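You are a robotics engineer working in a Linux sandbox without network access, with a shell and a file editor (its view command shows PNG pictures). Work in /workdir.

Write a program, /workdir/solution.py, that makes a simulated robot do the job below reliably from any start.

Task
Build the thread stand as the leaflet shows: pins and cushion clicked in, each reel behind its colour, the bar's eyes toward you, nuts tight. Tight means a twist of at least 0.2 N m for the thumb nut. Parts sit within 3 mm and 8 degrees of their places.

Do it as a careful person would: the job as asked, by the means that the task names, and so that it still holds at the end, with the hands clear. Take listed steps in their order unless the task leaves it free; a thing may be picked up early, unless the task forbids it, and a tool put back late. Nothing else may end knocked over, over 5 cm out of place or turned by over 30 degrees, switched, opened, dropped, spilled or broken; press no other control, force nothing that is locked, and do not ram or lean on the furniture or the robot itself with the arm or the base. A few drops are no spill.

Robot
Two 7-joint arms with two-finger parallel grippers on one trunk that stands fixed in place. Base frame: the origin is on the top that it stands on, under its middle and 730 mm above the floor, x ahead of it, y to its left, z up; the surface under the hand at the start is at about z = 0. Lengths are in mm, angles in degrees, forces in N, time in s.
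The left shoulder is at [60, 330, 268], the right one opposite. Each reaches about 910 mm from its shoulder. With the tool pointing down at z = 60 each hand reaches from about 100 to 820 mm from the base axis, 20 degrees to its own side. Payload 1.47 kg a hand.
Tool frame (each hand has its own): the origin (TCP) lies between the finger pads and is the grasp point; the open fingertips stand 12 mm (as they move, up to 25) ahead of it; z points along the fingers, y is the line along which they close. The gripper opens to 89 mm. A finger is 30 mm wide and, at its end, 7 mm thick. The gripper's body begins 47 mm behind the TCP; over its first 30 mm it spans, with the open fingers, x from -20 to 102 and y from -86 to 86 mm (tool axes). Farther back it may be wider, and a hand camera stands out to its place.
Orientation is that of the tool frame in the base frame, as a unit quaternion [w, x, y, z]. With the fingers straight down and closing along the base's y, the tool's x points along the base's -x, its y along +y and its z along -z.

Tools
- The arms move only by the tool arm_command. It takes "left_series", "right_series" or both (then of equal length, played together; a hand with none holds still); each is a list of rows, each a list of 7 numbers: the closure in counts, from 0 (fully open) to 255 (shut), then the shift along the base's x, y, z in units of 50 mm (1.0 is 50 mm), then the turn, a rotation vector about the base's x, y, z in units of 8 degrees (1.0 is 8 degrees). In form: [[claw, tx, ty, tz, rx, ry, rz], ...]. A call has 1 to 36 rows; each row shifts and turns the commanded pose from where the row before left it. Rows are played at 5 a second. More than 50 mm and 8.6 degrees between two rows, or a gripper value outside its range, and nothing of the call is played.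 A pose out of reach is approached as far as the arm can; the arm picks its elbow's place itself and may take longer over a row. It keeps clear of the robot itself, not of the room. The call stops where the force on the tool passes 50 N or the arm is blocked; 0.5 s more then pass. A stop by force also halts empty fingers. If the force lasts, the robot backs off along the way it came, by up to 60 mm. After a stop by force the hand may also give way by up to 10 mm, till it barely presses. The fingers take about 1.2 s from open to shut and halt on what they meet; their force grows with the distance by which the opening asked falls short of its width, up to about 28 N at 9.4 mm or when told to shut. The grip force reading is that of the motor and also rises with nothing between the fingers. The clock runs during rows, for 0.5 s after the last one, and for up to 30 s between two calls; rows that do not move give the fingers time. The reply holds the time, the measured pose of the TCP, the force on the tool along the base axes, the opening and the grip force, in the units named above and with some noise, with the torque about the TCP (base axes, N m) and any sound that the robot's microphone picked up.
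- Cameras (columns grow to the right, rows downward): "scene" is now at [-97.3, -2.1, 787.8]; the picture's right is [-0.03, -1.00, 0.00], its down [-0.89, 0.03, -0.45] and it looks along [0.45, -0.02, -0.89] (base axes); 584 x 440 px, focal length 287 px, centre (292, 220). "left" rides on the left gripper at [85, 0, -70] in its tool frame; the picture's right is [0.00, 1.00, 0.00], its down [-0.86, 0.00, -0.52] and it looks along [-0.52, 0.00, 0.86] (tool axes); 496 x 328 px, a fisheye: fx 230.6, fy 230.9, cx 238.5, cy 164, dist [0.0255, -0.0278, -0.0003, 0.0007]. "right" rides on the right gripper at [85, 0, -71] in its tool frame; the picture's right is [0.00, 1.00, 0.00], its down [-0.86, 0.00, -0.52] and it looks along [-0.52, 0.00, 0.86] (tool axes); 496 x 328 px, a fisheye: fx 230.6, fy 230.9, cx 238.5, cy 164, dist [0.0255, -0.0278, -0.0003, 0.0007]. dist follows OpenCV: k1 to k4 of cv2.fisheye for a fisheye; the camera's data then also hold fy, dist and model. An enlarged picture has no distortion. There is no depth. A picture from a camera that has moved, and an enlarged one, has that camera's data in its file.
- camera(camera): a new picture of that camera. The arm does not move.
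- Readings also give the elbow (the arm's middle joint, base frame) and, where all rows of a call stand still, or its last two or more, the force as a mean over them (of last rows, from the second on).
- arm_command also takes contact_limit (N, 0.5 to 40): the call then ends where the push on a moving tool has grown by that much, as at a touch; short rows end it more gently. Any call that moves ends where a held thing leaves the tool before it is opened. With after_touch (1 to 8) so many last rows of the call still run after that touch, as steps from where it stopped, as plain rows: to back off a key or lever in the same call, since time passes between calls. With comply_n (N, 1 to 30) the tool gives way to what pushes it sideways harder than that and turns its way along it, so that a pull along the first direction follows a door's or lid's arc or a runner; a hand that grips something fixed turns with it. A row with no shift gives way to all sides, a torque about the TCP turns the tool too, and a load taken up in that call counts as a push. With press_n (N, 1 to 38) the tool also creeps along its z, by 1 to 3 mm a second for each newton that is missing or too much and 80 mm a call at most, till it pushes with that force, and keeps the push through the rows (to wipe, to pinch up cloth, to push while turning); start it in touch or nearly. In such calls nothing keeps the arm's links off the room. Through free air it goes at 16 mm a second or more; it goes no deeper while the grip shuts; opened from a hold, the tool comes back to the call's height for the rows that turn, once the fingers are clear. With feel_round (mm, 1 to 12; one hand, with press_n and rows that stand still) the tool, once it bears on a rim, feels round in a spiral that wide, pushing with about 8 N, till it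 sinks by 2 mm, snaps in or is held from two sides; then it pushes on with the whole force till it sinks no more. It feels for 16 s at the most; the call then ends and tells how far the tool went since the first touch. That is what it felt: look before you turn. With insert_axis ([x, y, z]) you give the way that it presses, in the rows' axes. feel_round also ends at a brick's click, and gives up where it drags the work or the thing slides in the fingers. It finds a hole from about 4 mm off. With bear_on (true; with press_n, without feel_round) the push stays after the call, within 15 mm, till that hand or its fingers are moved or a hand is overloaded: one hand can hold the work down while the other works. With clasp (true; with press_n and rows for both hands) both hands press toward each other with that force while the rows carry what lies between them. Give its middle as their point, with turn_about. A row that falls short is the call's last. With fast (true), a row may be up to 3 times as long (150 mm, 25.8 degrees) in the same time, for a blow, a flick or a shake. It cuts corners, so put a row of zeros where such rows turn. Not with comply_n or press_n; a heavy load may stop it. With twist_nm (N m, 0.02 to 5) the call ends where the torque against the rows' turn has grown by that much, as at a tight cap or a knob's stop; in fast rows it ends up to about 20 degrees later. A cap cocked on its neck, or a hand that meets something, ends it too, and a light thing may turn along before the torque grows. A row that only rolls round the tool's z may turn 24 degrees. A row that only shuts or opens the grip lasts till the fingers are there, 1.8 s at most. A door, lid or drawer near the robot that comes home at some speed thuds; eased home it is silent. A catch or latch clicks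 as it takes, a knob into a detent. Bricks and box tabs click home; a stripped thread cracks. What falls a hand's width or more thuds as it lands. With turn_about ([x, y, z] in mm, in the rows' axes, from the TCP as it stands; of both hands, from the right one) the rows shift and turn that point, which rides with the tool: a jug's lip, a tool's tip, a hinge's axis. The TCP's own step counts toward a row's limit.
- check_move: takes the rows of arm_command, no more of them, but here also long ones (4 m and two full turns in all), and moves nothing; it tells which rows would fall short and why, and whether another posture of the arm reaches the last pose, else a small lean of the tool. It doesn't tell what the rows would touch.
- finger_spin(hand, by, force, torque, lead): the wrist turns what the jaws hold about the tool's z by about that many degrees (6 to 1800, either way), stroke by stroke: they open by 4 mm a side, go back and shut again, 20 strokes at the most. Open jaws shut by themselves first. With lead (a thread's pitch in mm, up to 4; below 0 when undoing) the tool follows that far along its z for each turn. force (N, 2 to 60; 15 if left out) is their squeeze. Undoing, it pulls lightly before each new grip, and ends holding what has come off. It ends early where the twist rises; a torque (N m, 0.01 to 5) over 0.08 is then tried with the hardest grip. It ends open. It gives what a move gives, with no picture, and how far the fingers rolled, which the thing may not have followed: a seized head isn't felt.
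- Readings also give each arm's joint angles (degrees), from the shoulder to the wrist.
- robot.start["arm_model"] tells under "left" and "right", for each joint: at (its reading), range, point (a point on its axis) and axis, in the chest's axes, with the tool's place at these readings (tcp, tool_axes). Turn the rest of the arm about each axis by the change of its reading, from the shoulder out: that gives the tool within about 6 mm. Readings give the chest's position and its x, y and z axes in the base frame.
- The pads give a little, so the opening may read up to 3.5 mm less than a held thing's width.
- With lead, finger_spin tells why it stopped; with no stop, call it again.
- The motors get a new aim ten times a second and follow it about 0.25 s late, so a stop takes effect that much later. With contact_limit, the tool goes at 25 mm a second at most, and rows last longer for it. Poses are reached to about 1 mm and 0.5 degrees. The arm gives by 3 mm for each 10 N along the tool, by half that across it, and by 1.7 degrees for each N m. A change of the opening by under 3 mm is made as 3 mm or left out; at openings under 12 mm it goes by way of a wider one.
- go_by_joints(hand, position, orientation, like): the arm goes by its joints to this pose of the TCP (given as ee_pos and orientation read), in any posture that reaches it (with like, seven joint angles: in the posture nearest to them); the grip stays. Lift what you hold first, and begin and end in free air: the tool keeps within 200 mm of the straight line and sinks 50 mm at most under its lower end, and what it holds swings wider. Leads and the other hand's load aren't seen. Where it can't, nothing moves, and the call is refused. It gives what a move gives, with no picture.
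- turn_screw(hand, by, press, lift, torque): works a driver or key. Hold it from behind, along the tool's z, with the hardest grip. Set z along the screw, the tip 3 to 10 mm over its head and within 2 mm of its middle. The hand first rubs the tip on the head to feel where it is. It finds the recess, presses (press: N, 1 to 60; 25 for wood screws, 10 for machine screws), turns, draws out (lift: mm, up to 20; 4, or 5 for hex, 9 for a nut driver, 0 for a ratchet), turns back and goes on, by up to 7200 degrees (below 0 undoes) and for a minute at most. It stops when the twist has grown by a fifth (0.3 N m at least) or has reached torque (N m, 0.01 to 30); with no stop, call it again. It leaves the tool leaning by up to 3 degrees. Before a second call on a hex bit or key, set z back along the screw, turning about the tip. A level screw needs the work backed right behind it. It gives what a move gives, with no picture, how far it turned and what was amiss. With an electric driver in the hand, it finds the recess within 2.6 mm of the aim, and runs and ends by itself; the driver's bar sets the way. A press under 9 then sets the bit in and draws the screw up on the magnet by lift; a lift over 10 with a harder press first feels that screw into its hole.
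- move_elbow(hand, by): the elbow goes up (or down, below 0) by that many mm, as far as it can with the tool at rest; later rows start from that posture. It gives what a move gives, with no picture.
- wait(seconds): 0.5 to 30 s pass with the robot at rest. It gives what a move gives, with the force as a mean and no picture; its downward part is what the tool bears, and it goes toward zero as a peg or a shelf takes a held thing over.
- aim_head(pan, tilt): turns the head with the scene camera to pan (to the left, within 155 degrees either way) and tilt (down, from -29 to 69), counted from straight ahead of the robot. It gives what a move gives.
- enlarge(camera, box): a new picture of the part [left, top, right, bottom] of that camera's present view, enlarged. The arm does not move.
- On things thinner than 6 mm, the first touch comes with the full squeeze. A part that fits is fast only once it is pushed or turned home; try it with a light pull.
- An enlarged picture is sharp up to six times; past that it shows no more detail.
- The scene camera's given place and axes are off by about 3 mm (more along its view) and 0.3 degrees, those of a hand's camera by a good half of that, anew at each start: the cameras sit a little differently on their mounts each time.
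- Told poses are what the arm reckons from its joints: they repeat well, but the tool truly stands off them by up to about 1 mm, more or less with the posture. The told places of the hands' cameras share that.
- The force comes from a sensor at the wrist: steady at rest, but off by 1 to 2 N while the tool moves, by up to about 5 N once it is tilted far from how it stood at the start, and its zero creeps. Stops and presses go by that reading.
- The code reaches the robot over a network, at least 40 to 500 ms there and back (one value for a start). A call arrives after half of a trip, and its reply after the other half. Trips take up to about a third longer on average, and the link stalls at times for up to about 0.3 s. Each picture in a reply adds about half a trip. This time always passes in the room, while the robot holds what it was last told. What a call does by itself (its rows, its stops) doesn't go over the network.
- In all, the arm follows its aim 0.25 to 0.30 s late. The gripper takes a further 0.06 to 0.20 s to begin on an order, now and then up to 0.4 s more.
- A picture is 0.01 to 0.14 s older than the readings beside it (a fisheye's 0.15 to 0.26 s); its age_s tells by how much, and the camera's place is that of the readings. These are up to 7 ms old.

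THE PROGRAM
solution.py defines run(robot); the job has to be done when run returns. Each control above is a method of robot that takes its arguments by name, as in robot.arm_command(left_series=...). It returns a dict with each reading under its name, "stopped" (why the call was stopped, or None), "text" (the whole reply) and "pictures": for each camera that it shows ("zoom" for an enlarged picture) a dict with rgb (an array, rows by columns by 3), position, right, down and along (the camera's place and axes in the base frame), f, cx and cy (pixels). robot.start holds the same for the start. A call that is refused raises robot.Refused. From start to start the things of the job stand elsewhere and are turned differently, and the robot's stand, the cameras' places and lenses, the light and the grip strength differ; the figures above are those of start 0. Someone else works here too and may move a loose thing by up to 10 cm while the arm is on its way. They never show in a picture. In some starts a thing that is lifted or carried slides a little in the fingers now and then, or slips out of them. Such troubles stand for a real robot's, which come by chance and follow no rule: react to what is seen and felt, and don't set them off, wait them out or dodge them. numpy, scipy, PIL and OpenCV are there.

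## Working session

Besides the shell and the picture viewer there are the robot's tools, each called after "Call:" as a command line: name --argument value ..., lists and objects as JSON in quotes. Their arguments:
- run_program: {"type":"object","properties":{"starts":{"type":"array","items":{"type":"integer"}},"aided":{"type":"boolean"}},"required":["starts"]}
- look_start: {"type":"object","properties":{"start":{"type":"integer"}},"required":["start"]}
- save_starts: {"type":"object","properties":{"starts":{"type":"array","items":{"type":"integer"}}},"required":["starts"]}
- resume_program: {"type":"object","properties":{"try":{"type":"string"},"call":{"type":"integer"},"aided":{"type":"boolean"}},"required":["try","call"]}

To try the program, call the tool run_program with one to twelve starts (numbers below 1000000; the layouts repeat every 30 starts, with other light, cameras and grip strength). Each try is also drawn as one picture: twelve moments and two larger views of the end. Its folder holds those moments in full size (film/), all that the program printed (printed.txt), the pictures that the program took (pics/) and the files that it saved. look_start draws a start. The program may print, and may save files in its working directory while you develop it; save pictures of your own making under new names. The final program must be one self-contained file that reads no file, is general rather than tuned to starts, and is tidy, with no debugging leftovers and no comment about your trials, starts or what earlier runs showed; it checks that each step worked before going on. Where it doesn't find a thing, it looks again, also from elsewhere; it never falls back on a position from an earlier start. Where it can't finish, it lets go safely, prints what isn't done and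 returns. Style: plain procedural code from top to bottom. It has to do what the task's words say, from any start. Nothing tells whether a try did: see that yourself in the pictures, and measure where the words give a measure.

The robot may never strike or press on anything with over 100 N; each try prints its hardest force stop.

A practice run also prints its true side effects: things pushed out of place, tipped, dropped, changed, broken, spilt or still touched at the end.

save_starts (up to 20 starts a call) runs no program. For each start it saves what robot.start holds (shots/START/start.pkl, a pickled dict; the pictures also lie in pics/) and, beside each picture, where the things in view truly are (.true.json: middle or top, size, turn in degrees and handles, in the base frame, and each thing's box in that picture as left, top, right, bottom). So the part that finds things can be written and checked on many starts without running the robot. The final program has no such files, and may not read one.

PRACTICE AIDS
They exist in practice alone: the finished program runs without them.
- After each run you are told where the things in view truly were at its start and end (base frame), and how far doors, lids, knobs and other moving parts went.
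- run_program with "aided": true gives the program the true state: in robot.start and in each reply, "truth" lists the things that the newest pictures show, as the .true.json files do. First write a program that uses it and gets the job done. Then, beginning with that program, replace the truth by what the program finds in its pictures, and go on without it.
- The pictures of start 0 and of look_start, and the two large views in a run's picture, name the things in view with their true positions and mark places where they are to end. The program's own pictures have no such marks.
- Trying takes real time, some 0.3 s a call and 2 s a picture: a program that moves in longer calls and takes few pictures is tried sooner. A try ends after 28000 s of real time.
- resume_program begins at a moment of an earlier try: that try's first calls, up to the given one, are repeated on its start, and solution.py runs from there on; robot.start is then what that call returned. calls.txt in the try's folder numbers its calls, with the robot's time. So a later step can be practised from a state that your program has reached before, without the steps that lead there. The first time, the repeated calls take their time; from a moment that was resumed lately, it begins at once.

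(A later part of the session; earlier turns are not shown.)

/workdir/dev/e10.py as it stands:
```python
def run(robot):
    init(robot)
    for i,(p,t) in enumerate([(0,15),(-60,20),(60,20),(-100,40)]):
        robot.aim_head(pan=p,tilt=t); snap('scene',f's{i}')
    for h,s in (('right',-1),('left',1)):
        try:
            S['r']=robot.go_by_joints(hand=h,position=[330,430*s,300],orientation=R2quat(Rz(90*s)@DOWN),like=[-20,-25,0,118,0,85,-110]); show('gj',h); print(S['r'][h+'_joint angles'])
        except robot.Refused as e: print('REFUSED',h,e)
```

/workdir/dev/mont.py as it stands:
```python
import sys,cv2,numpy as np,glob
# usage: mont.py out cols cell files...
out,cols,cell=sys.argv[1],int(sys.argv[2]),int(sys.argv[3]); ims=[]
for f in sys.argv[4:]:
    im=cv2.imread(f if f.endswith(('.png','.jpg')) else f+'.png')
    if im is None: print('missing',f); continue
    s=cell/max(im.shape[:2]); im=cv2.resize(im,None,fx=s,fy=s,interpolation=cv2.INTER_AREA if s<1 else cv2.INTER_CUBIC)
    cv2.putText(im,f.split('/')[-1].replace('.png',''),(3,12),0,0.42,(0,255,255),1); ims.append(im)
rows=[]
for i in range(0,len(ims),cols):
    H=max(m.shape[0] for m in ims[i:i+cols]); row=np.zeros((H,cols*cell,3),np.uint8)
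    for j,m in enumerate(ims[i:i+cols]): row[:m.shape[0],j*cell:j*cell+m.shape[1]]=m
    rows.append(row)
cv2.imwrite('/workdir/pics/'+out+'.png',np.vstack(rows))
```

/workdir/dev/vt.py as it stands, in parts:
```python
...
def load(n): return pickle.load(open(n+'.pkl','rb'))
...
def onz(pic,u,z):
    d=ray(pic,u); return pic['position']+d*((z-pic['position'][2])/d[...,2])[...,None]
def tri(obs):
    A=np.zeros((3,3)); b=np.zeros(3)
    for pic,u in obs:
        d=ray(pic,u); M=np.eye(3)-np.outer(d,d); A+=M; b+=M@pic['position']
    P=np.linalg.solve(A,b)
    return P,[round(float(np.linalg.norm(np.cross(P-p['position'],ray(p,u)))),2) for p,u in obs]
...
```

View /workdir/pics/z.png

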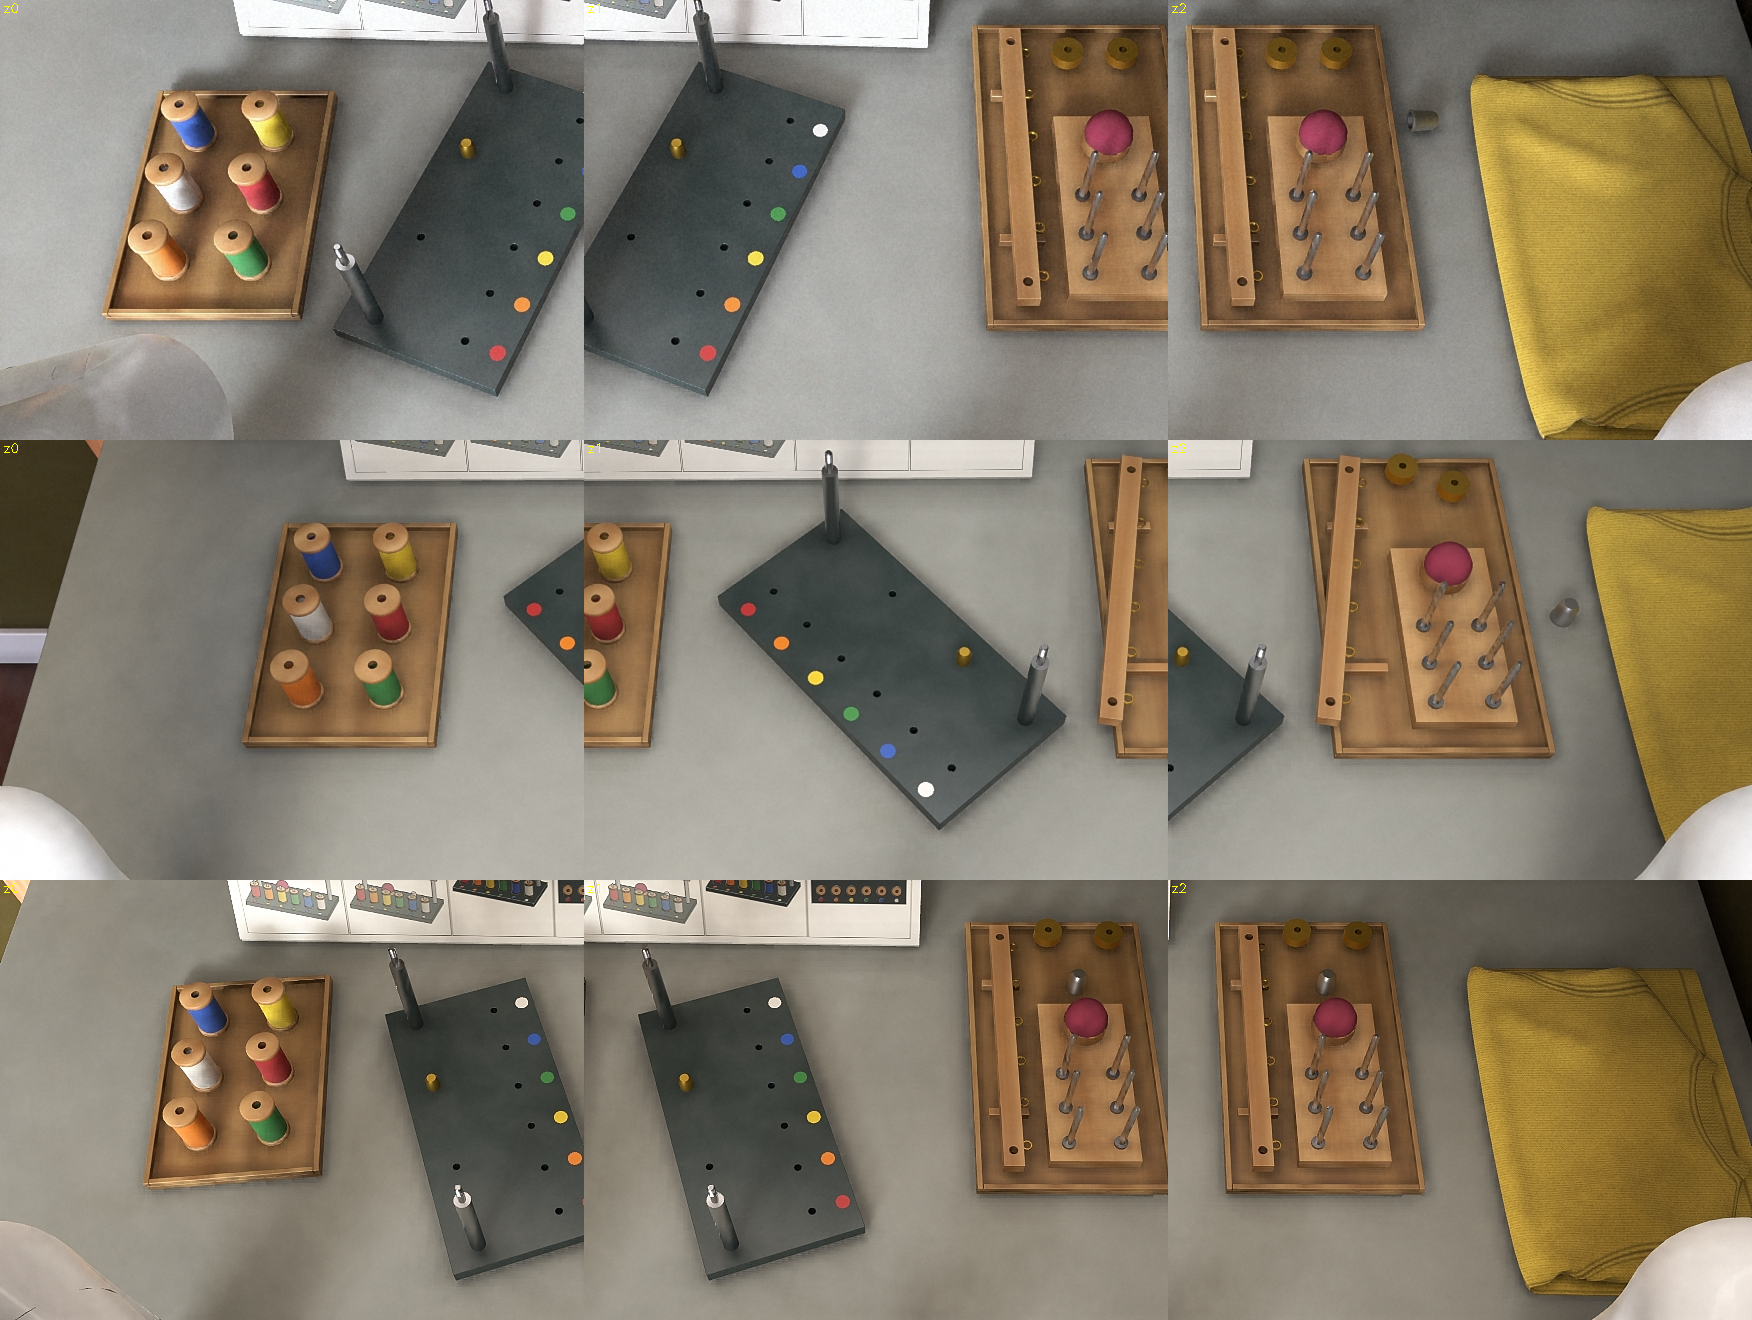

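```bash
cd /workdir; python dev/mont.py h 5 380 runs/011_start16/{pa0,pa1,pa2,ph0,ph1,t0,t1,t2,b0,b1,b2,b3,b4,b5,n00,n01,n10,n11,n20,n21} runs/007_start16/{p0,p1,p2,v0,v1}; python dev/mont.py h2 5 380 runs/009_start16/{c0,c1,c2,c3,c4,ra0,rb0,rc0,rd0,rd1,pa0,pb0,pc0,pd0,end}
```

```text
(no output)
```

View /workdir/pics/h.png

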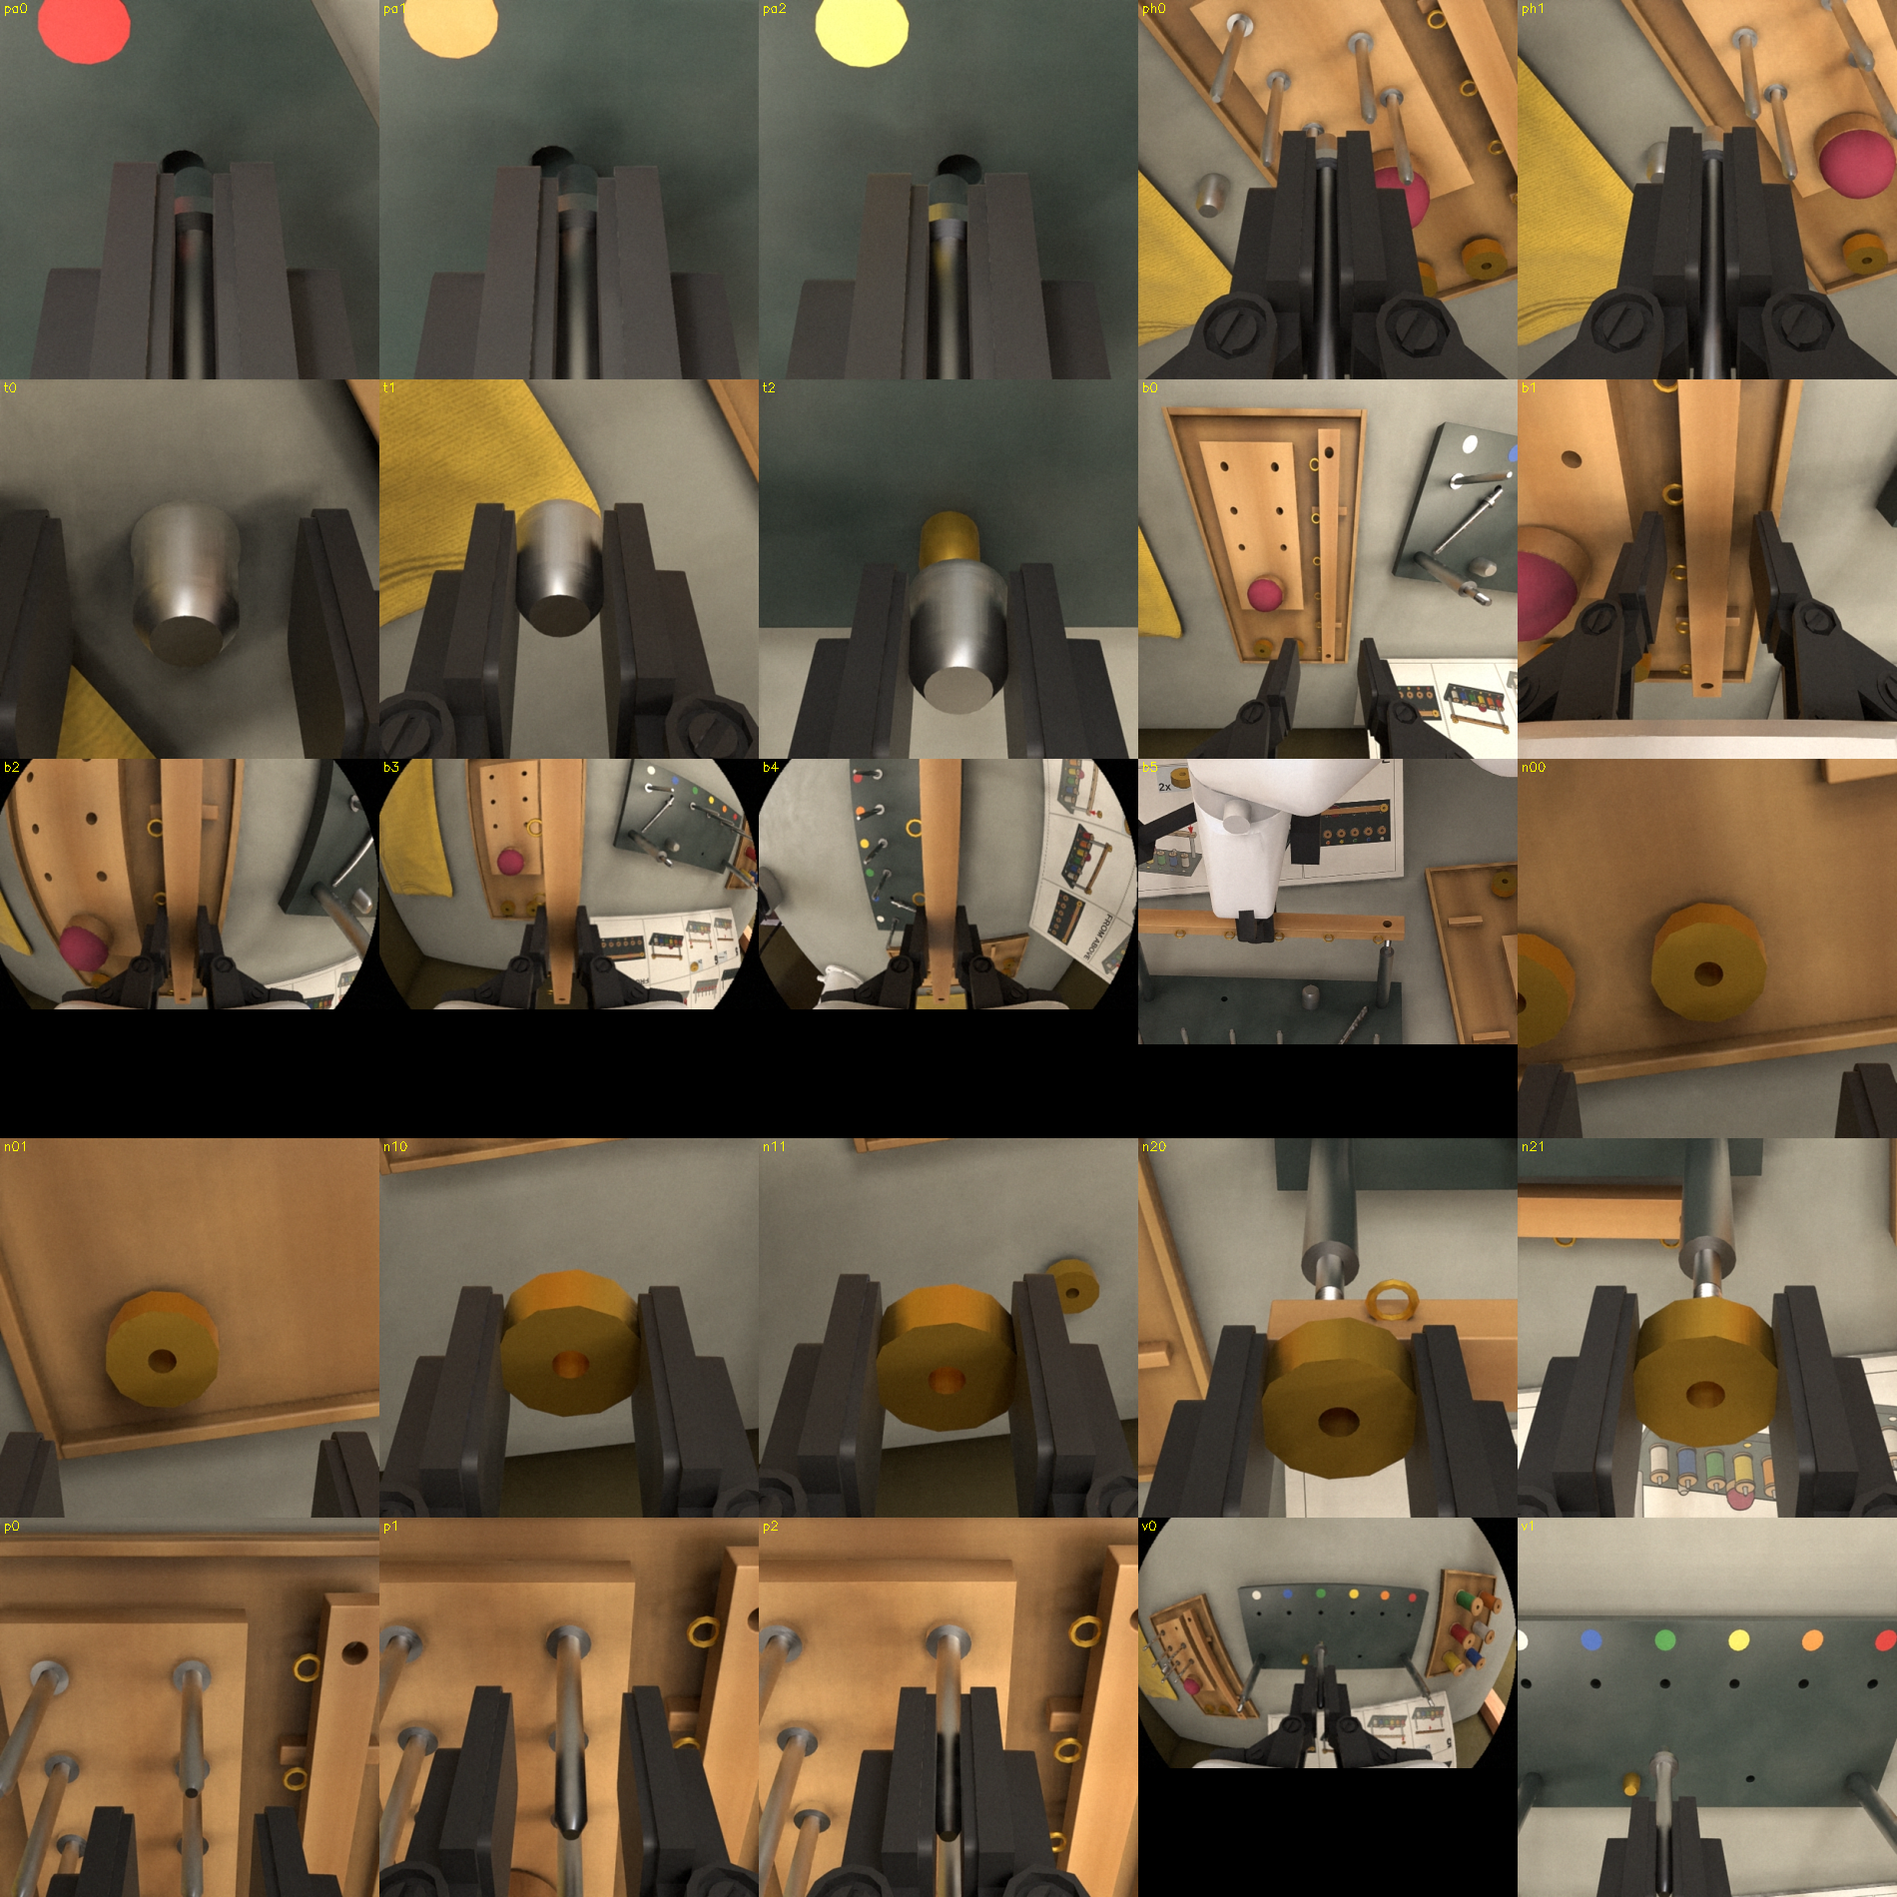

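View /workdir/pics/h2.png

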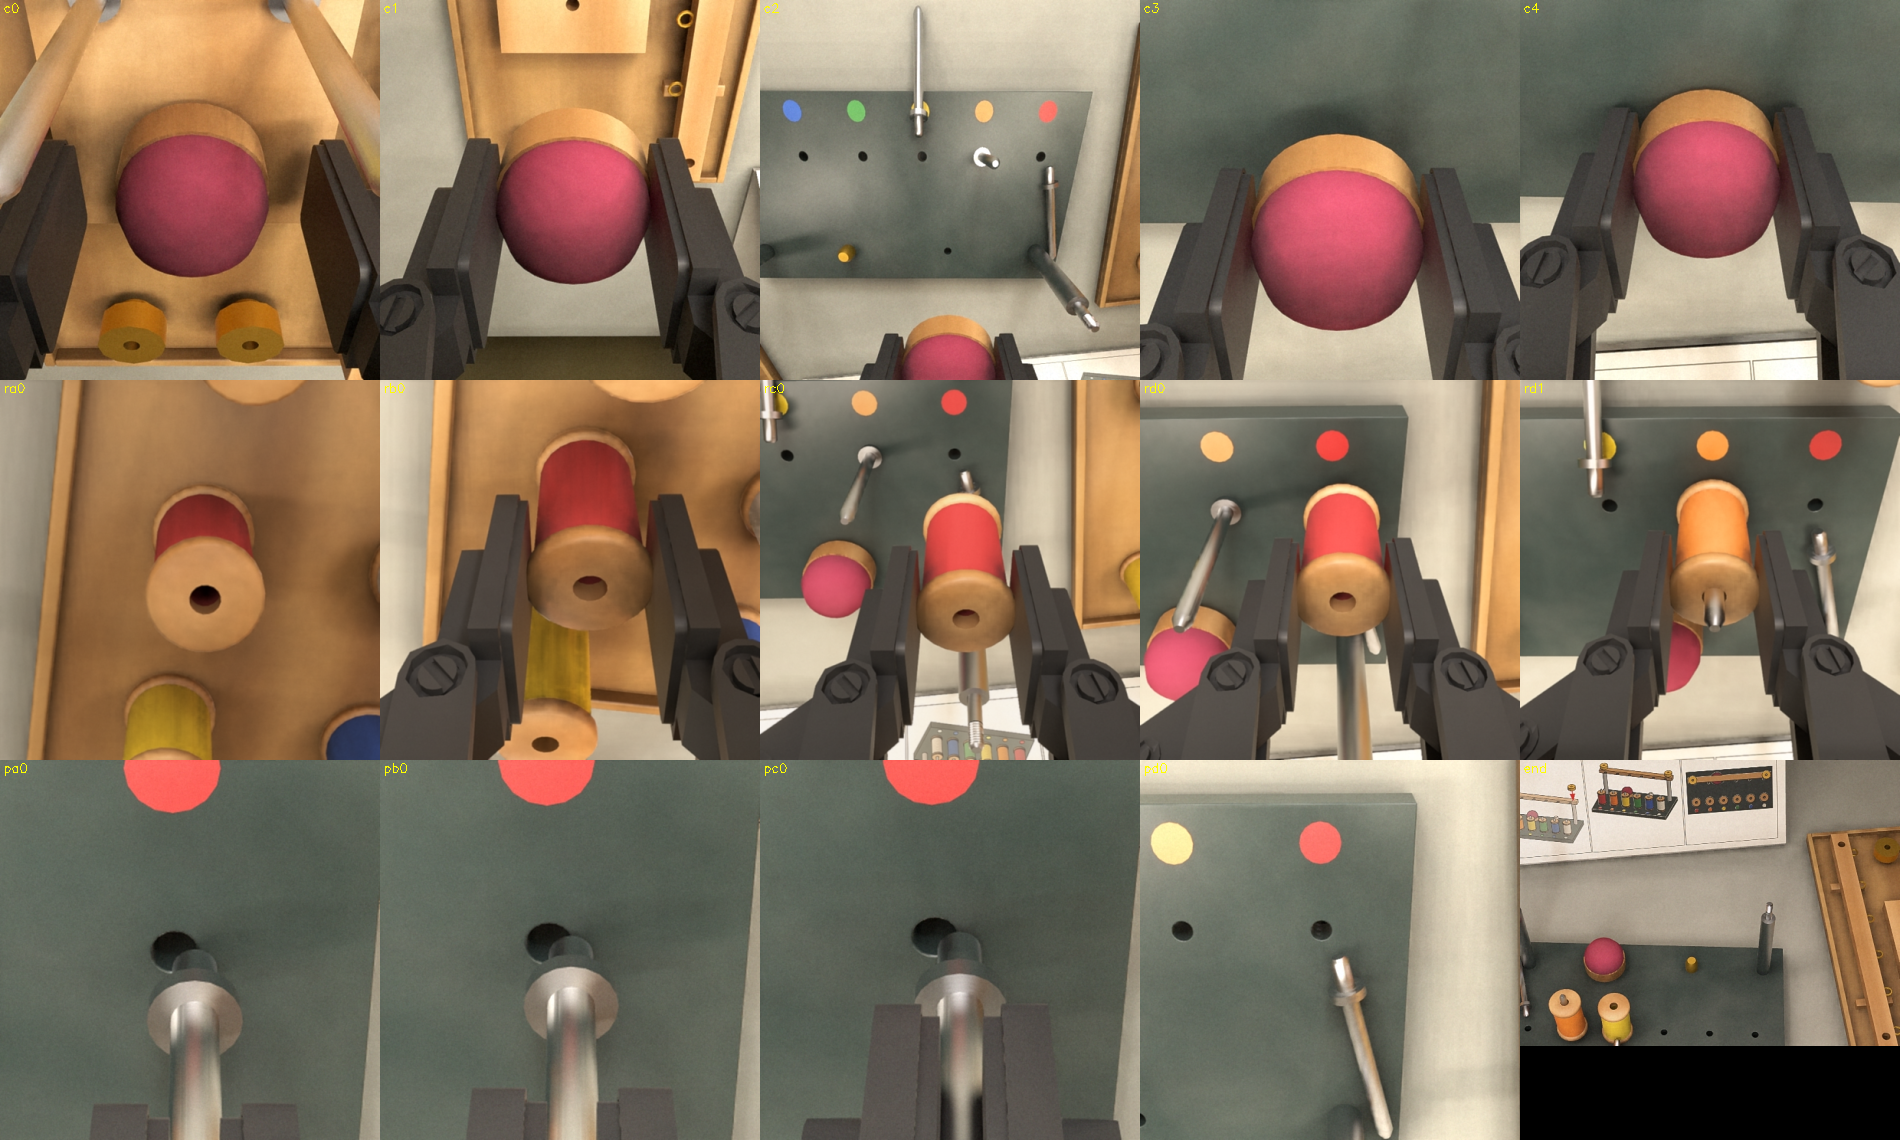

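```bash
cd /workdir/dev; cat > /tmp/a.py <<'E'
import sys; sys.path.insert(0,'/workdir/dev')
from vt import *
s=[load(f'/workdir/runs/013_start7/s{i}') for i in range(4)]
print(tri([(s[0],(203,342)),(s[2],(464,785-440))]))
print(tri([(s[0],(331,341)),(s[1],(633-584,392))]))
import pickle
st=pickle.load(open('/workdir/shots/0/start.pkl','rb')); p=st['pictures']['scene']
a,b=onz(p,(201,183),0),onz(p,(335,186),0); print(a,b,np.linalg.norm(a-b))
for z in (150,180,200,220,250):
    c,d=onz(p,(187,83),z),onz(p,(339,81),z); print(z,c,d,np.linalg.norm(c-d))
E
python /tmp/a.py; cat m3.py; cat e4.py | head -60
```

```text
(array([547.94, 276.08, 301.22]), [0.85, 0.85])
(array([ 591.19, -129.17,  266.22]), [0.75, 0.75])
[443.18 278.21   0.  ] [ 416.62 -159.87    0.  ] 438.8905722244897
150 [733.85 312.68 150.  ] [ 726.64 -184.28  150.  ] 497.0108577993256
180 [694.75 297.87 180.  ] [ 687.88 -175.71  180.  ] 473.6331128416903
200 [668.69 288.   200.  ] [ 662.05 -170.    200.  ] 458.04794953660024
220 [642.63 278.13 220.  ] [ 636.21 -164.29  220.  ] 442.46278623151
250 [603.53 263.32 250.  ] [ 597.45 -155.72  250.  ] 419.0850412738747
import sys; sys.path.insert(0,'/workdir/dev')
from vt import *
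import os
from scipy import ndimage as ndi
CAL={}
for run in ['010_start16','010_start5','010_start18']:
  os.chdir('/workdir/runs/'+run); b=pickle.load(open('truth.pkl','rb'))['thread stand base'][0]
  a=np.radians(b['yaw']); ex=np.array([np.cos(a),np.sin(a),0]); ey=np.array([-ex[1],ex[0],0]); C=np.array(b['centre'][:2]+[15.])
  model=[(x*43,-30) for x in np.arange(6)-2.5]+[(x*43,-57) for x in np.arange(6)-2.5]+[(-40,42)]
  for h in 'rl':
    O=[]
    for i in range(10):
        pic=load(h+str(i))
        for k,(x,y) in enumerate(model):
            P=C+x*ex+y*ey; u=project(pic,P+np.array([[9,9,0],[-9,9,0],[9,-9,0],[-9,-9,0]]))
            if u.min()<0 or u.max()>496: continue
            w=22 if 6<=k<12 else 16
            im=plane(pic,P,[1,0,0],[0,1,0],w,w,.1).astype(float); bg=np.median(np.r_[im[0],im[-1],im[:,0],im[:,-1]],0)
            d=np.linalg.norm(im-bg,axis=2); top=np.percentile(d,90 if w==22 else 95); m=d>top*.5
            lab,N=ndi.label(m)
            if N==0: continue
            j=np.argmax(np.bincount(lab.ravel())[1:])+1; m=ndi.binary_fill_holes(lab==j); r=np.sqrt(m.sum()/np.pi)*.1
            if not (5.6<r<7 if w==22 else 2.7<r<3.8): continue
            cy,cx=ndi.center_of_mass(m); Q=P+[(cx+.5)*.1-w/2,(cy+.5)*.1-w/2,0]
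            O.append((pic,project(pic,Q),k,i,r))
    for freef in (0,1):
        def res(v):
            a=np.radians(v[2]); e1=np.array([np.cos(a),np.sin(a),0]); e2=np.array([-e1[1],e1[0],0]); out=[]
            pitch,dy,cx,cy=v[10:14]
            M=[(k*pitch,-30) for k in np.arange(6)-2.5]+[(k*pitch,dy) for k in np.arange(6)-2.5]+[(cx,cy)]
            for pic,u,k,n,_ in O:
                P=np.array([v[0],v[1],15])+M[k][0]*e1+M[k][1]*e2
                out+=list((onz(corr(pic,v[3:10]),u,15)-P)[:2])
            return np.r_[out,v[3:6]*.02,v[6:9]*.2,v[9]*(0.001 if freef else 100)]
        r=least_squares(res,np.r_[C[:2],b['yaw'],np.zeros(7),43,-57,-40,42]); print(run,h,len(O),r.x, np.std(r.fun).round(2))
        if not freef: CAL[run,h]=r.x; rr=r
    print('   ',[np.array([rr.fun[2*i:2*i+2] for i,o in enumerate(O) if o[3]==n]).mean(0).round(1).tolist() for n in range(10) if any(o[3]==n for o in O)], np.median([o[4] for o in O if o[2]<6]).round(2), np.median([o[4] for o in O if 6<=o[2]<12]).round(2))
pickle.dump(CAL,open('/workdir/dev/cal.pkl','wb'))
def run(robot):
    init(robot)
    h='right'
    move('left',[350,330,300],Rz(45)@DOWN)
    R=Rz(-45)@DOWN
    P=np.array([300,-265,0.])
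    move(h,P+[0,0,130],R,claw=190); show('a',h)
    for i in range(3): move(h,P+[0,0,130],R); show('a2',h)
    for i in range(2): grip(h,190); show('still',h)
    for d in (.1,.2,.3,.5,1,-.3):
        cmd(h,[[190,d/50,0,0,0,0,0]]); show(f'step{d}',h)
    R=DOWN
    P=np.array([300,-265,0.]); move(h,P+[0,0,130],R)
    zoom_at(h,P+[0,0,50],50,'p0')
    fine(h,P+[0,0,82],R); show('b',h); zoom_at(h,P+[0,0,50],40,'p1')
    grip(h,255); show('c',h); zoom_at(h,P+[0,0,50],40,'p2')
    move(h,P+[0,0,112],R,n=3); show('d',h); zoom_at(h,P+[0,0,80],40,'p3')
    move(h,P+[0,0,170],R); show('d',h)
    a=np.radians(-98); ex=np.array([np.cos(a),np.sin(a),0]); ey=np.array([-ex[1],ex[0],0]); C=np.array([352,6,0.])
    H=C+22*ex-30*ey; R=Rz(-8)@DOWN
    move(h,H+[0,0,170],R); snap(h,'v0'); zoom_at(h,C+[0,0,12],110,'v1')
    fine(h,H+[0,0,92],R); show('e',h); zoom_at(h,H+[0,0,25],25,'p4'); snap(h,'v2')
    # side view with the other hand
    move('left',H+[0,170,110],Rz(90)@Ry(-25)@DOWN); show('l','left'); snap('left','side'); zoom_at('left',H+[0,0,60],70,'side1')
    move('left',H+[0,250,200],Rz(45)@DOWN)
    move(h,H+[0,0,72],R,contact_limit=3,step=2); show('f',h); zoom_at(h,H+[0,0,25],25,'p5')
    cmd(h,[[255,0,0,0,0,0,0]]*3,press_n=25,feel_round=4); show('g',h); zoom_at(h,H+[0,0,25],25,'p6')
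    print(truth('reel pin'))
    p=pose(h)[0]
    grip(h,200); show('h',h); move(h,p+[0,0,90],R); zoom_at(h,H+[0,0,45],50,'p7')
    grip(h,255); Q=C+10*ex+10*ey
    move(h,Q+[0,0,150],R); fine(h,Q+[0,0,45],R);  move(h,Q+[0,0,30],R,contact_limit=2,step=1); show('touch',h)
    move(h,Q+[0,0,170],R)
```

```bash
mkdir -p /workdir/src; cd /workdir/src; cat > vision.py <<'E'
import cv2
import numpy as np
from scipy.optimize import least_squares, linear_sum_assignment
from scipy.spatial.transform import Rotation

UP = np.array([0.0, 0.0, 1.0])

def turn(axis, degrees):
    return Rotation.from_euler(axis, degrees, degrees=True).as_matrix()


def spin(vector):
    return Rotation.from_rotvec(vector, degrees=True).as_matrix()


def project(pic, points):
    """Pixels of base-frame points in an enlarged picture."""
    seen = (points - pic['eye']) @ pic['axes']
    return pic['centre'] + pic['f'] * seen[..., :2] / np.maximum(seen[..., 2:], 1.0)


def sample(image, pixels):
    """Values of an image at these pixels, zero outside it."""
    grid = np.atleast_2d(pixels.astype(np.float32) - 0.5).reshape(-1, pixels.shape[-2], 2)
    values = cv2.remap(image, grid, None, cv2.INTER_LINEAR)
    return values.reshape(pixels.shape[:-1] + image.shape[2:])


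def edge_field(pic, blur):
    """For each pixel the doubled angle of its edge, scaled by how it stands out from its surroundings."""
    if blur not in pic['fields']:
        smooth = cv2.GaussianBlur(np.log(pic['rgb'] + 15), (0, 0), blur)
        gx, gy = cv2.Sobel(smooth, -1, 1, 0), cv2.Sobel(smooth, -1, 0, 1)
        xx, yy, xy = (gx * gx).sum(2), (gy * gy).sum(2), (gx * gy).sum(2)
        floor = 3 * np.percentile(xx + yy, 35) + (0.06 / blur) ** 2
        around = cv2.GaussianBlur(xx + yy, (0, 0), 2.0 * blur)
        pic['fields'][blur] = np.dstack([xx - yy, 2 * xy]) / (0.35 * (xx + yy) + 0.65 * around + floor)[..., None] / 1.6
    return pic['fields'][blur]


def ring(radius, centre, spacing=1.5):
    """Points and tangents of a level circle."""
    a = np.linspace(0, 2 * np.pi, max(10, int(2 * np.pi * radius / spacing)), endpoint=False)
    c, s = np.cos(a), np.sin(a)
    return np.stack([centre[0] + radius * c, centre[1] + radius * s, centre[2] + 0 * a, -s, c, 0 * a], 1)


def line(start, end, spacing=1.5):
    """Points and tangents of a straight edge."""
    start, way = np.array(start, float), np.subtract(end, start)
    count = max(1, round(np.linalg.norm(way) / spacing))
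    points = start + (np.arange(count)[:, None] + 0.5) / count * way
    return np.hstack([points, np.tile(way / np.linalg.norm(way), (count, 1))])


def outline(shape, place, rot, eye):
    """Points and tangents (base frame) of the edges that a thing shows toward the eye."""
    edges = shape.get('wire')
    if edges is None:
        eye = (eye - place) @ rot
        radii, heights = np.array(shape['profile'], float).T
        edges = [ring(r, (0, 0, z)) for r, z in shape['rims']]
        for r0, z0, r1, z1 in zip(radii, heights, radii[1:], heights[1:]):
            cosine = (r0 + (r1 - r0) / max(z1 - z0, 1e-6) * (eye[2] - z0)) / max(np.hypot(*eye[:2]), 1e-6)
            for side in (1, -1) if abs(cosine) < 1 and z1 - z0 > 0.3 else ():
                a = np.arctan2(eye[1], eye[0]) + side * np.arccos(cosine)
                edges.append(line((r0 * np.cos(a), r0 * np.sin(a), z0), (r1 * np.cos(a), r1 * np.sin(a), z1)))
        edges = np.vstack(edges)
        way = eye - edges[:, :3]
        way /= np.linalg.norm(way, axis=1, keepdims=True)
        path = edges[:, None, :3] + way[:, None] * np.geomspace(0.7, 70, 24)[:, None]
        inside = np.hypot(path[..., 0], path[..., 1]) < np.interp(path[..., 2], heights, radii, 0, 0) - 0.1
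        edges = edges[~inside.any(1)]
    return place + edges[:, :3] @ rot.T, edges[:, 3:] @ rot.T


def edge_normals(pic, points, tangents):
    """Pixels of edge points, and the unit normals of the edges there."""
    pixels = project(pic, points)
    along = project(pic, points + 0.1 * tangents) - pixels
    return pixels, along[:, ::-1] * [1, -1] / (np.linalg.norm(along, axis=1, keepdims=True) + 1e-9)


def edge_response(pic, blur, pixels, normals):
    """How well the picture shows edges of these normals at these pixels: about 1 at best."""
    field = sample(edge_field(pic, blur), pixels)
    nx, ny = normals.T
    return field[..., 0] * (nx * nx - ny * ny) + field[..., 1] * 2 * nx * ny


def in_view(pic, pixels):
    return ((pixels > 3) & (pixels < np.array(pic['rgb'].shape[1::-1]) - 3)).all(-1)


def edge_matches(pic, points, tangents, reach):
    """For each edge point the nearest good edge across it: its pixel, normal and weight."""
    pixels, normals = edge_normals(pic, points, tangents)
    steps = np.arange(-reach, reach + 0.1, 0.25)
    response = edge_response(pic, 1.0, pixels + steps[:, None, None] * normals, normals)
    best = (response * (1 - 0.5 * (steps[:, None] / reach) ** 2)).argmax(0)
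    near = np.abs(steps[:, None] - steps[best]) <= 1.25
    mass = near * np.maximum(response, 0) ** 2 + 1e-9 * near
    offset = (mass * steps[:, None]).sum(0) / mass.sum(0)
    weight = np.clip(response[best, np.arange(len(best))] - 0.15, 0, 0.5) * 2 * in_view(pic, pixels)
    return pixels + offset[:, None] * normals, normals, weight


def fit(pics, shape, place, rot, slack, frame=np.eye(3), reaches=(5, 3, 2, 2)):
    """Pull a thing's pose onto the edges in the pictures.

    slack is how far it may be off, along and about the axes of frame (mm, degrees).
    Gives its place, its rotation and the share of its outline that was found.
    """
    slack, change = np.array(slack, float), np.zeros(6)

    def moved(v):
        return place + frame @ (v[:3] * slack[:3]), spin(frame @ (v[3:] * slack[3:])) @ rot

    for reach in reaches:
        at, facing = moved(change)
        matches = []
        for pic in pics:
            points, tangents = outline(shape, at, facing, pic['eye'])
            matches.append((pic, (points - at) @ facing, *edge_matches(pic, points, tangents, reach)))

        def misfit(v):
            at, facing = moved(v)
            return np.concatenate([weight * ((project(pic, at + own @ facing.T) - pixels) * normals).sum(1)
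                                   for pic, own, pixels, normals, weight in matches] + [0.7 * v])

        change = least_squares(misfit, change, loss='cauchy', f_scale=0.2 * reach + 0.2, max_nfev=12).x
    at, facing = moved(change)
    return at, facing, likeness(pics, shape, at, facing)


def likeness(pics, shape, place, rot):
    """The mean edge response along the part of a thing's outline that is in view."""
    found = []
    for pic in pics:
        pixels, normals = edge_normals(pic, *outline(shape, place, rot, pic['eye']))
        found.append(np.clip(edge_response(pic, 1.0, pixels, normals), 0, 0.8)[in_view(pic, pixels)] / 0.8)
    found = np.concatenate(found)
    return float(found.sum() / max(len(found), 20))
E
cat > /workdir/dev/dv.py <<'E'
import sys,pickle,numpy as np,cv2
np.set_printoptions(precision=2,suppress=True,linewidth=170)
exec(open('/workdir/src/vision.py').read())
def conv(raw,c=None):
    A=np.array([raw['right'],raw['down'],raw['along']],float).T; e=np.array(raw['position'],float)
    if c is not None: e=e+A@c[:3]; A=A@spin(c[3:6])
    return dict(rgb=raw['rgb'].astype(np.float32),eye=e,axes=A,f=raw['f'],centre=np.array([raw['cx'],raw['cy']],float),fields={},tcp=raw.get('tcp'))
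def load(n,c=None): return conv(pickle.load(open('/workdir/runs/'+n+'.pkl','rb')),c)
def draw(pic,items,scale=2,crop=True,text=''):
    im=cv2.resize(pic['rgb'][:,:,::-1].astype(np.uint8),None,fx=scale,fy=scale,interpolation=cv2.INTER_CUBIC); U=[]
    for sh,p,R in items:
        u=project(pic,outline(sh,p,R,pic['eye'])[0])*scale; U.append(u)
        for a in u: cv2.circle(im,(int(a[0]),int(a[1])),1,(255,255,0),-1)
    if crop and U:
        U=np.vstack(U); c=(U.min(0)+U.max(0))/2; w=(U.max(0)-U.min(0)).max()/2*1.15+8
        im=cv2.getRectSubPix(im,(int(2*w),int(2*w)),(int(c[0]),int(c[1])))
    return im
def mont(ims,name,cols=4,cell=450,texts=None):
    out=[]
    for i,im in enumerate(ims):
        s=cell/max(im.shape[:2]); im=cv2.resize(im,None,fx=s,fy=s,interpolation=cv2.INTER_AREA if s<1 else cv2.INTER_CUBIC)
        if texts: cv2.putText(im,texts[i],(3,13),0,0.45,(0,255,255),1)
        out.append(im)
    rows=[]
    for i in range(0,len(out),cols):
        H=max(m.shape[0] for m in out[i:i+cols]); row=np.zeros((H,cols*cell,3),np.uint8)
        for j,m in enumerate(out[i:i+cols]): row[:m.shape[0],j*cell:j*cell+m.shape[1]]=m
        rows.append(row)
    cv2.imwrite('/workdir/pics/'+name+'.png',np.vstack(rows))
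E
cd /workdir; cat dev/e8.py | head -70; cat dev/e6.py | head -50
```

```text
def run(robot):
    init(robot)
    h='right'
    go('left',[350,330,300],R=Rz(45)@DOWN)
    a=np.radians(-97.85); ex=np.array([np.cos(a),np.sin(a),0]); ey=np.array([-ex[1],ex[0],0]); C=np.array([352.9,6.04,0.]); RB=Rz(-7.85)@DOWN
    B=lambda x,y:C+x*ex+y*ey
    PINS=[(300,-265),(300,-310),(335,-265),(335,-310),(370,-265),(370,-310)]
    for i,(zg,off,mode) in enumerate([(47,[0,0,0],'feel'),(47,[2,1,0],'feel'),(47,[-2,-2,0],'feel'),(70,[0,0,0],'poke'),(70,[1,0,0],'poke'),(60,[-1.5,1.5,0],'feel')]):
        P=np.array([*PINS[i],0.]); H=B(-107.5+43*i,-30)+off; Q=Rz(-28)
        go(h,P+U(170),R=Q@DOWN,claw=205); go(h,P+U(zg),contact_limit=5); show('b',h); grip(h,255); show('c',h)
        go(h,P+U(170)); zoom_at(h,P+U(150),40,f'ph{i}'); go(h,H+U(170),R=Q@RB); go(h,H+U(zg+10)); show('e',h); zoom_at(h,H+U(25),25,f'pa{i}')
        go(h,H+U(zg-5),contact_limit=3,step=1.5); show('f',h)
        if mode=='poke': cmd(h,[[255,0,0,0,0,0,0]]*15,press_n=28)
        else: cmd(h,[[255,0,0,0,0,0,0]]*3,press_n=28,feel_round=4)
        show('g',h); sync(h)
        p=pose(h)[0]
        grip(h,215); show('h',h); go(h,p+U(110))
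    print(truth('reel pin'))
    # thimble
    P=np.array([392,-391,0.]); H=B(45,42)
    go(h,P+U(170),R=Rz(-30)@DOWN,claw=150); go(h,P+U(32)); zoom_at(h,P+U(10),30,'t0'); grip(h,255); show('thim',h); go(h,P+U(170)); zoom_at(h,P+U(150),35,'t1')
    go(h,H+U(170),R=RB); go(h,H+U(66)); zoom_at(h,H+U(30),35,'t2')
    go(h,H+U(42),contact_limit=3,step=2); show('f',h); grip(h,170); go(h,H+U(170)); print(truth('thimble'))
    # bar
    P=np.array([405,-215,0.]); H=B(0,42)
    go(h,P+U(170),R=DOWN,claw=150); zoom_at(h,P+U(26),150,'b0'); go(h,P+U(40)); zoom_at(h,P+U(26),60,'b1'); grip(h,255); show('bar',h); snap(h,'b2'); go(h,P+U(190)); snap(h,'b3')
    go(h,H+U(190),R=Rz(-90)@RB); go(h,H+U(160)); snap(h,'b4'); show('over',h); zoom('scene',[240,150,350,232],'b5')
    go(h,H+U(125),contact_limit=4,step=2); show('f',h); grip(h,170); go(h,H+U(200)); print(truth('guide bar'))
    for i,(P,H) in enumerate([([516,-265,0],B(115,42)),([516,-310,0],B(-115,42))]):
        P=np.array(P,float)
        go(h,P+U(190),R=Rz(-10)@DOWN,claw=130); go(h,P+U(90)); zoom_at(h,P+U(12),45,f'n0{i}'); go(h,P+U(33),contact_limit=4); show('n',h); grip(h,255); show('nut',h); go(h,P+U(190)); zoom_at(h,P+U(165),35,f'n1{i}')
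        go(h,H+U(190),R=RB); go(h,H+U(158)); zoom_at(h,H+U(130),35,f'n2{i}'); go(h,H+U(145),contact_limit=3,step=1); show('f',h)
        for k in range(6):
            S['r']=robot.finger_spin(hand=h,by=1800,force=20,torque=0.3,lead=1.0); show('spin',h); print(S['r'][h+'_moment'],S['r'][h+'_joint angles'])
            if S['r']['stopped']: break
        sync(h); S['claw'][h]=130; p=pose(h)[0]; go(h,p+U(45)); zoom_at(h,H+U(120),30,f'n3{i}')
    go(h,[350,-330,250],R=Rz(-45)@DOWN)
    zoom('scene',[240,150,350,232],'end')
def run(robot):
    init(robot)
    h='right'
    go('left',[350,330,300],R=Rz(45)@DOWN)
    a=np.radians(-98); ex=np.array([np.cos(a),np.sin(a),0]); ey=np.array([-ex[1],ex[0],0]); C=np.array([352,6,0.]); RB=Rz(-8)@DOWN
    B=lambda x,y:C+x*ex+y*ey
    for i,(P,H) in enumerate([([300,-265,0],B(-110,-30)),([300,-310,0],B(-66,-30)),([335,-265,0],B(-22,-30)+[1.5,0,0])]):
        P=np.array(P,float)
        go(h,P+U(170),R=DOWN,claw=190); go(h,P+U(82)); grip(h,255); show('c',h)
        go(h,P+U(170)); go(h,H+U(170),R=RB); go(h,H+U(92)); show('e',h); zoom_at(h,H+U(25),25,f'pa{i}')
        go(h,H+U(70),contact_limit=3,step=2); show('f',h); zoom_at(h,H+U(25),25,f'pb{i}')
        if i==0: cmd(h,[[255,0,0,0,0,0,0]]*10,press_n=25)
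        else: cmd(h,[[255,0,0,0,0,0,0]]*3,press_n=25,feel_round=4)
        show('g',h); zoom_at(h,H+U(25),25,f'pc{i}'); sync(h)
        p=pose(h)[0]
        go(h,p+U(4),contact_limit=3,step=1); show('pull',h)
        grip(h,200); show('h',h); go(h,p+U(90)); zoom_at(h,H+U(45),50,f'pd{i}')
    print(truth('reel pin'))
    grip(h,255); Q=B(10,10)
    go(h,Q+U(170)); go(h,Q+U(45));  go(h,Q+U(30),contact_limit=2,step=1); show('touch',h)
    go(h,Q+U(170))
    # cushion
    P=np.array([419,-288,0.]); H=B(-41,44)
    go(h,P+U(170),R=DOWN,claw=80); go(h,P+U(48)); zoom_at(h,P+U(30),45,'c0'); grip(h,255); show('cush',h); go(h,P+U(170)); zoom_at(h,P+U(150),45,'c1')
    go(h,H+U(170),R=RB); zoom_at(h,B(-41,0)+U(12),120,'c2'); go(h,H+U(60)); zoom_at(h,H+U(30),45,'c3')
    go(h,H+U(35),contact_limit=3,step=2); show('f',h)
    cmd(h,[[255,0,0,0,0,0,0]]*3,press_n=25,feel_round=4); show('g',h); sync(h); zoom_at(h,H+U(30),45,'c4')
    grip(h,100); go(h,H+U(170)); print(truth('pin cushion'))
    go(h,[350,-330,250],R=Rz(-45)@DOWN)
    h='left'
    for i,(P,H) in enumerate([([375,223,0],B(-110,-30)),([315,287,0],B(-66,-30)),([435,223,0],B(-22,-30))]):
        P=np.array(P,float)
        go(h,P+U(180),R=Rz(10)@DOWN,claw=120); zoom_at(h,P+U(40),45,f'ra{i}'); go(h,P+U(64)); grip(h,255); show('c',h); zoom_at(h,P+U(40),40,f'rb{i}')
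        go(h,P+U(180)); go(h,H+U(180),R=RB); go(h,H+U(140)); show('e',h); zoom_at(h,H+U(100),55,f'rc{i}')
        go(h,H+U(65),contact_limit=3,step=5); show('f',h); zoom_at(h,H+U(45),55,f'rd{i}')
        p=pose(h)[0]
        grip(h,150); show('h',h); go(h,p+U(110))
    print(truth('cotton reel'))
    go(h,[350,330,300],R=Rz(45)@DOWN)
    zoom('scene',[240,160,350,242],'end')
```

```bash
cd /workdir/dev; cat > shapes.py <<'E'
PIN = {'profile': [(2.0, 0), (2.9, 1), (2.9, 10), (6, 10), (6, 13), (3, 13), (3, 70.5), (1.5, 74)],
       'rims': [(2.5, 0.3), (6, 10), (6, 13), (1.5, 74)]}
REEL = {'profile': [(14, 0), (14.5, 1), (14.5, 3), (13, 4), (13, 44), (14.5, 45), (14.5, 47), (14, 48)],
        'rims': [(14.3, 0.5), (13, 4), (14.5, 45), (14.2, 47.7), (3.75, 48)]}
CUSHION = {'profile': [(2.9, 0), (2.9, 10), (20, 10), (20, 22), (19.2, 22), (19.2, 26), (18, 32), (14, 38), (8, 42.5), (0, 44)],
           'rims': [(20, 10), (19.2, 22)]}
THIMBLE = {'profile': [(9, 0), (9, 2), (8.5, 17), (5.5, 22)], 'rims': [(9, 0), (5.5, 22)]}
NUT = {'profile': [(12.9, 0), (12.9, 10)], 'rims': [(12.9, 0), (12.9, 10), (3.2, 10)]}
E
cat > /tmp/a.py <<'E'
exec(open('/workdir/dev/dv.py').read()); exec(open('/workdir/dev/shapes.py').read())
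cal=pickle.load(open('/workdir/dev/cal.pkl','rb')); cr=cal['010_start16','r'][3:9]; cl=cal['010_start16','l'][3:9]
I=np.eye(3); ims=[]; tx=[]
def t(name,c,sh,p,slack=(3,3,1,1e-3,1e-3,1e-3)):
    pic=load(name,c); q,R,s=fit([pic],sh,np.array(p,float),I,slack,reaches=(10,6,4,3,2,2)); print(name,q,q-p,round(s,2)); ims.append(draw(pic,[(sh,q,R)])); tx.append(name)
t('009_start16/c0',cr,CUSHION,[419,-288,8]); t('009_start16/c1',cr,CUSHION,[419,-288,130])
t('009_start16/ra0',cl,REEL,[375,223,6]); t('009_start16/rb0',cl,REEL,[375,223,6]); t('009_start16/rb2',cl,REEL,[435,223,6])
t('011_start16/t0',cr,THIMBLE,[392,-391,0]); t('011_start16/t1',cr,THIMBLE,[392,-391,138])
t('011_start16/n00',cr,NUT,[516,-265,6]); t('011_start16/n01',cr,NUT,[516,-310,6]); t('011_start16/n11',cr,NUT,[516,-310,163])
t('007_start16/p0',cr,PIN,[300,-265,8]); t('007_start16/p1',cr,PIN,[300,-265,8])
mont(ims,'o',4,480,tx)
E
python /tmp/a.py
```

```text
009_start16/c0 [ 418.79 -287.88   10.78] [-0.21  0.12  2.78] 0.68
009_start16/c1 [ 420.59 -287.22  129.45] [ 1.59  0.78 -0.55] 0.6
009_start16/ra0 [377.01 223.67   3.06] [ 2.01  0.67 -2.94] 0.76
009_start16/rb0 [376.2  224.69   5.1 ] [ 1.2   1.69 -0.9 ] 0.63
009_start16/rb2 [436.52 223.92   4.87] [ 1.52  0.92 -1.13] 0.68
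011_start16/t0 [ 390.45 -390.01    1.19] [-1.55  0.99  1.19] 0.45
011_start16/t1 [ 389.7  -391.59  139.37] [-2.3  -0.59  1.37] 0.64
011_start16/n00 [ 510.7  -263.82   13.1 ] [-5.3   1.18  7.1 ] 0.83
011_start16/n01 [ 521.76 -311.62   -4.87] [  5.76  -1.62 -10.87] 0.14
011_start16/n11 [ 514.3  -310.52  167.46] [-1.7  -0.52  4.46] 0.55
007_start16/p0 [ 301.1  -264.85    6.36] [ 1.1   0.15 -1.64] 0.83
007_start16/p1 [ 301.34 -264.8     6.78] [ 1.34  0.2  -1.22] 0.8
```

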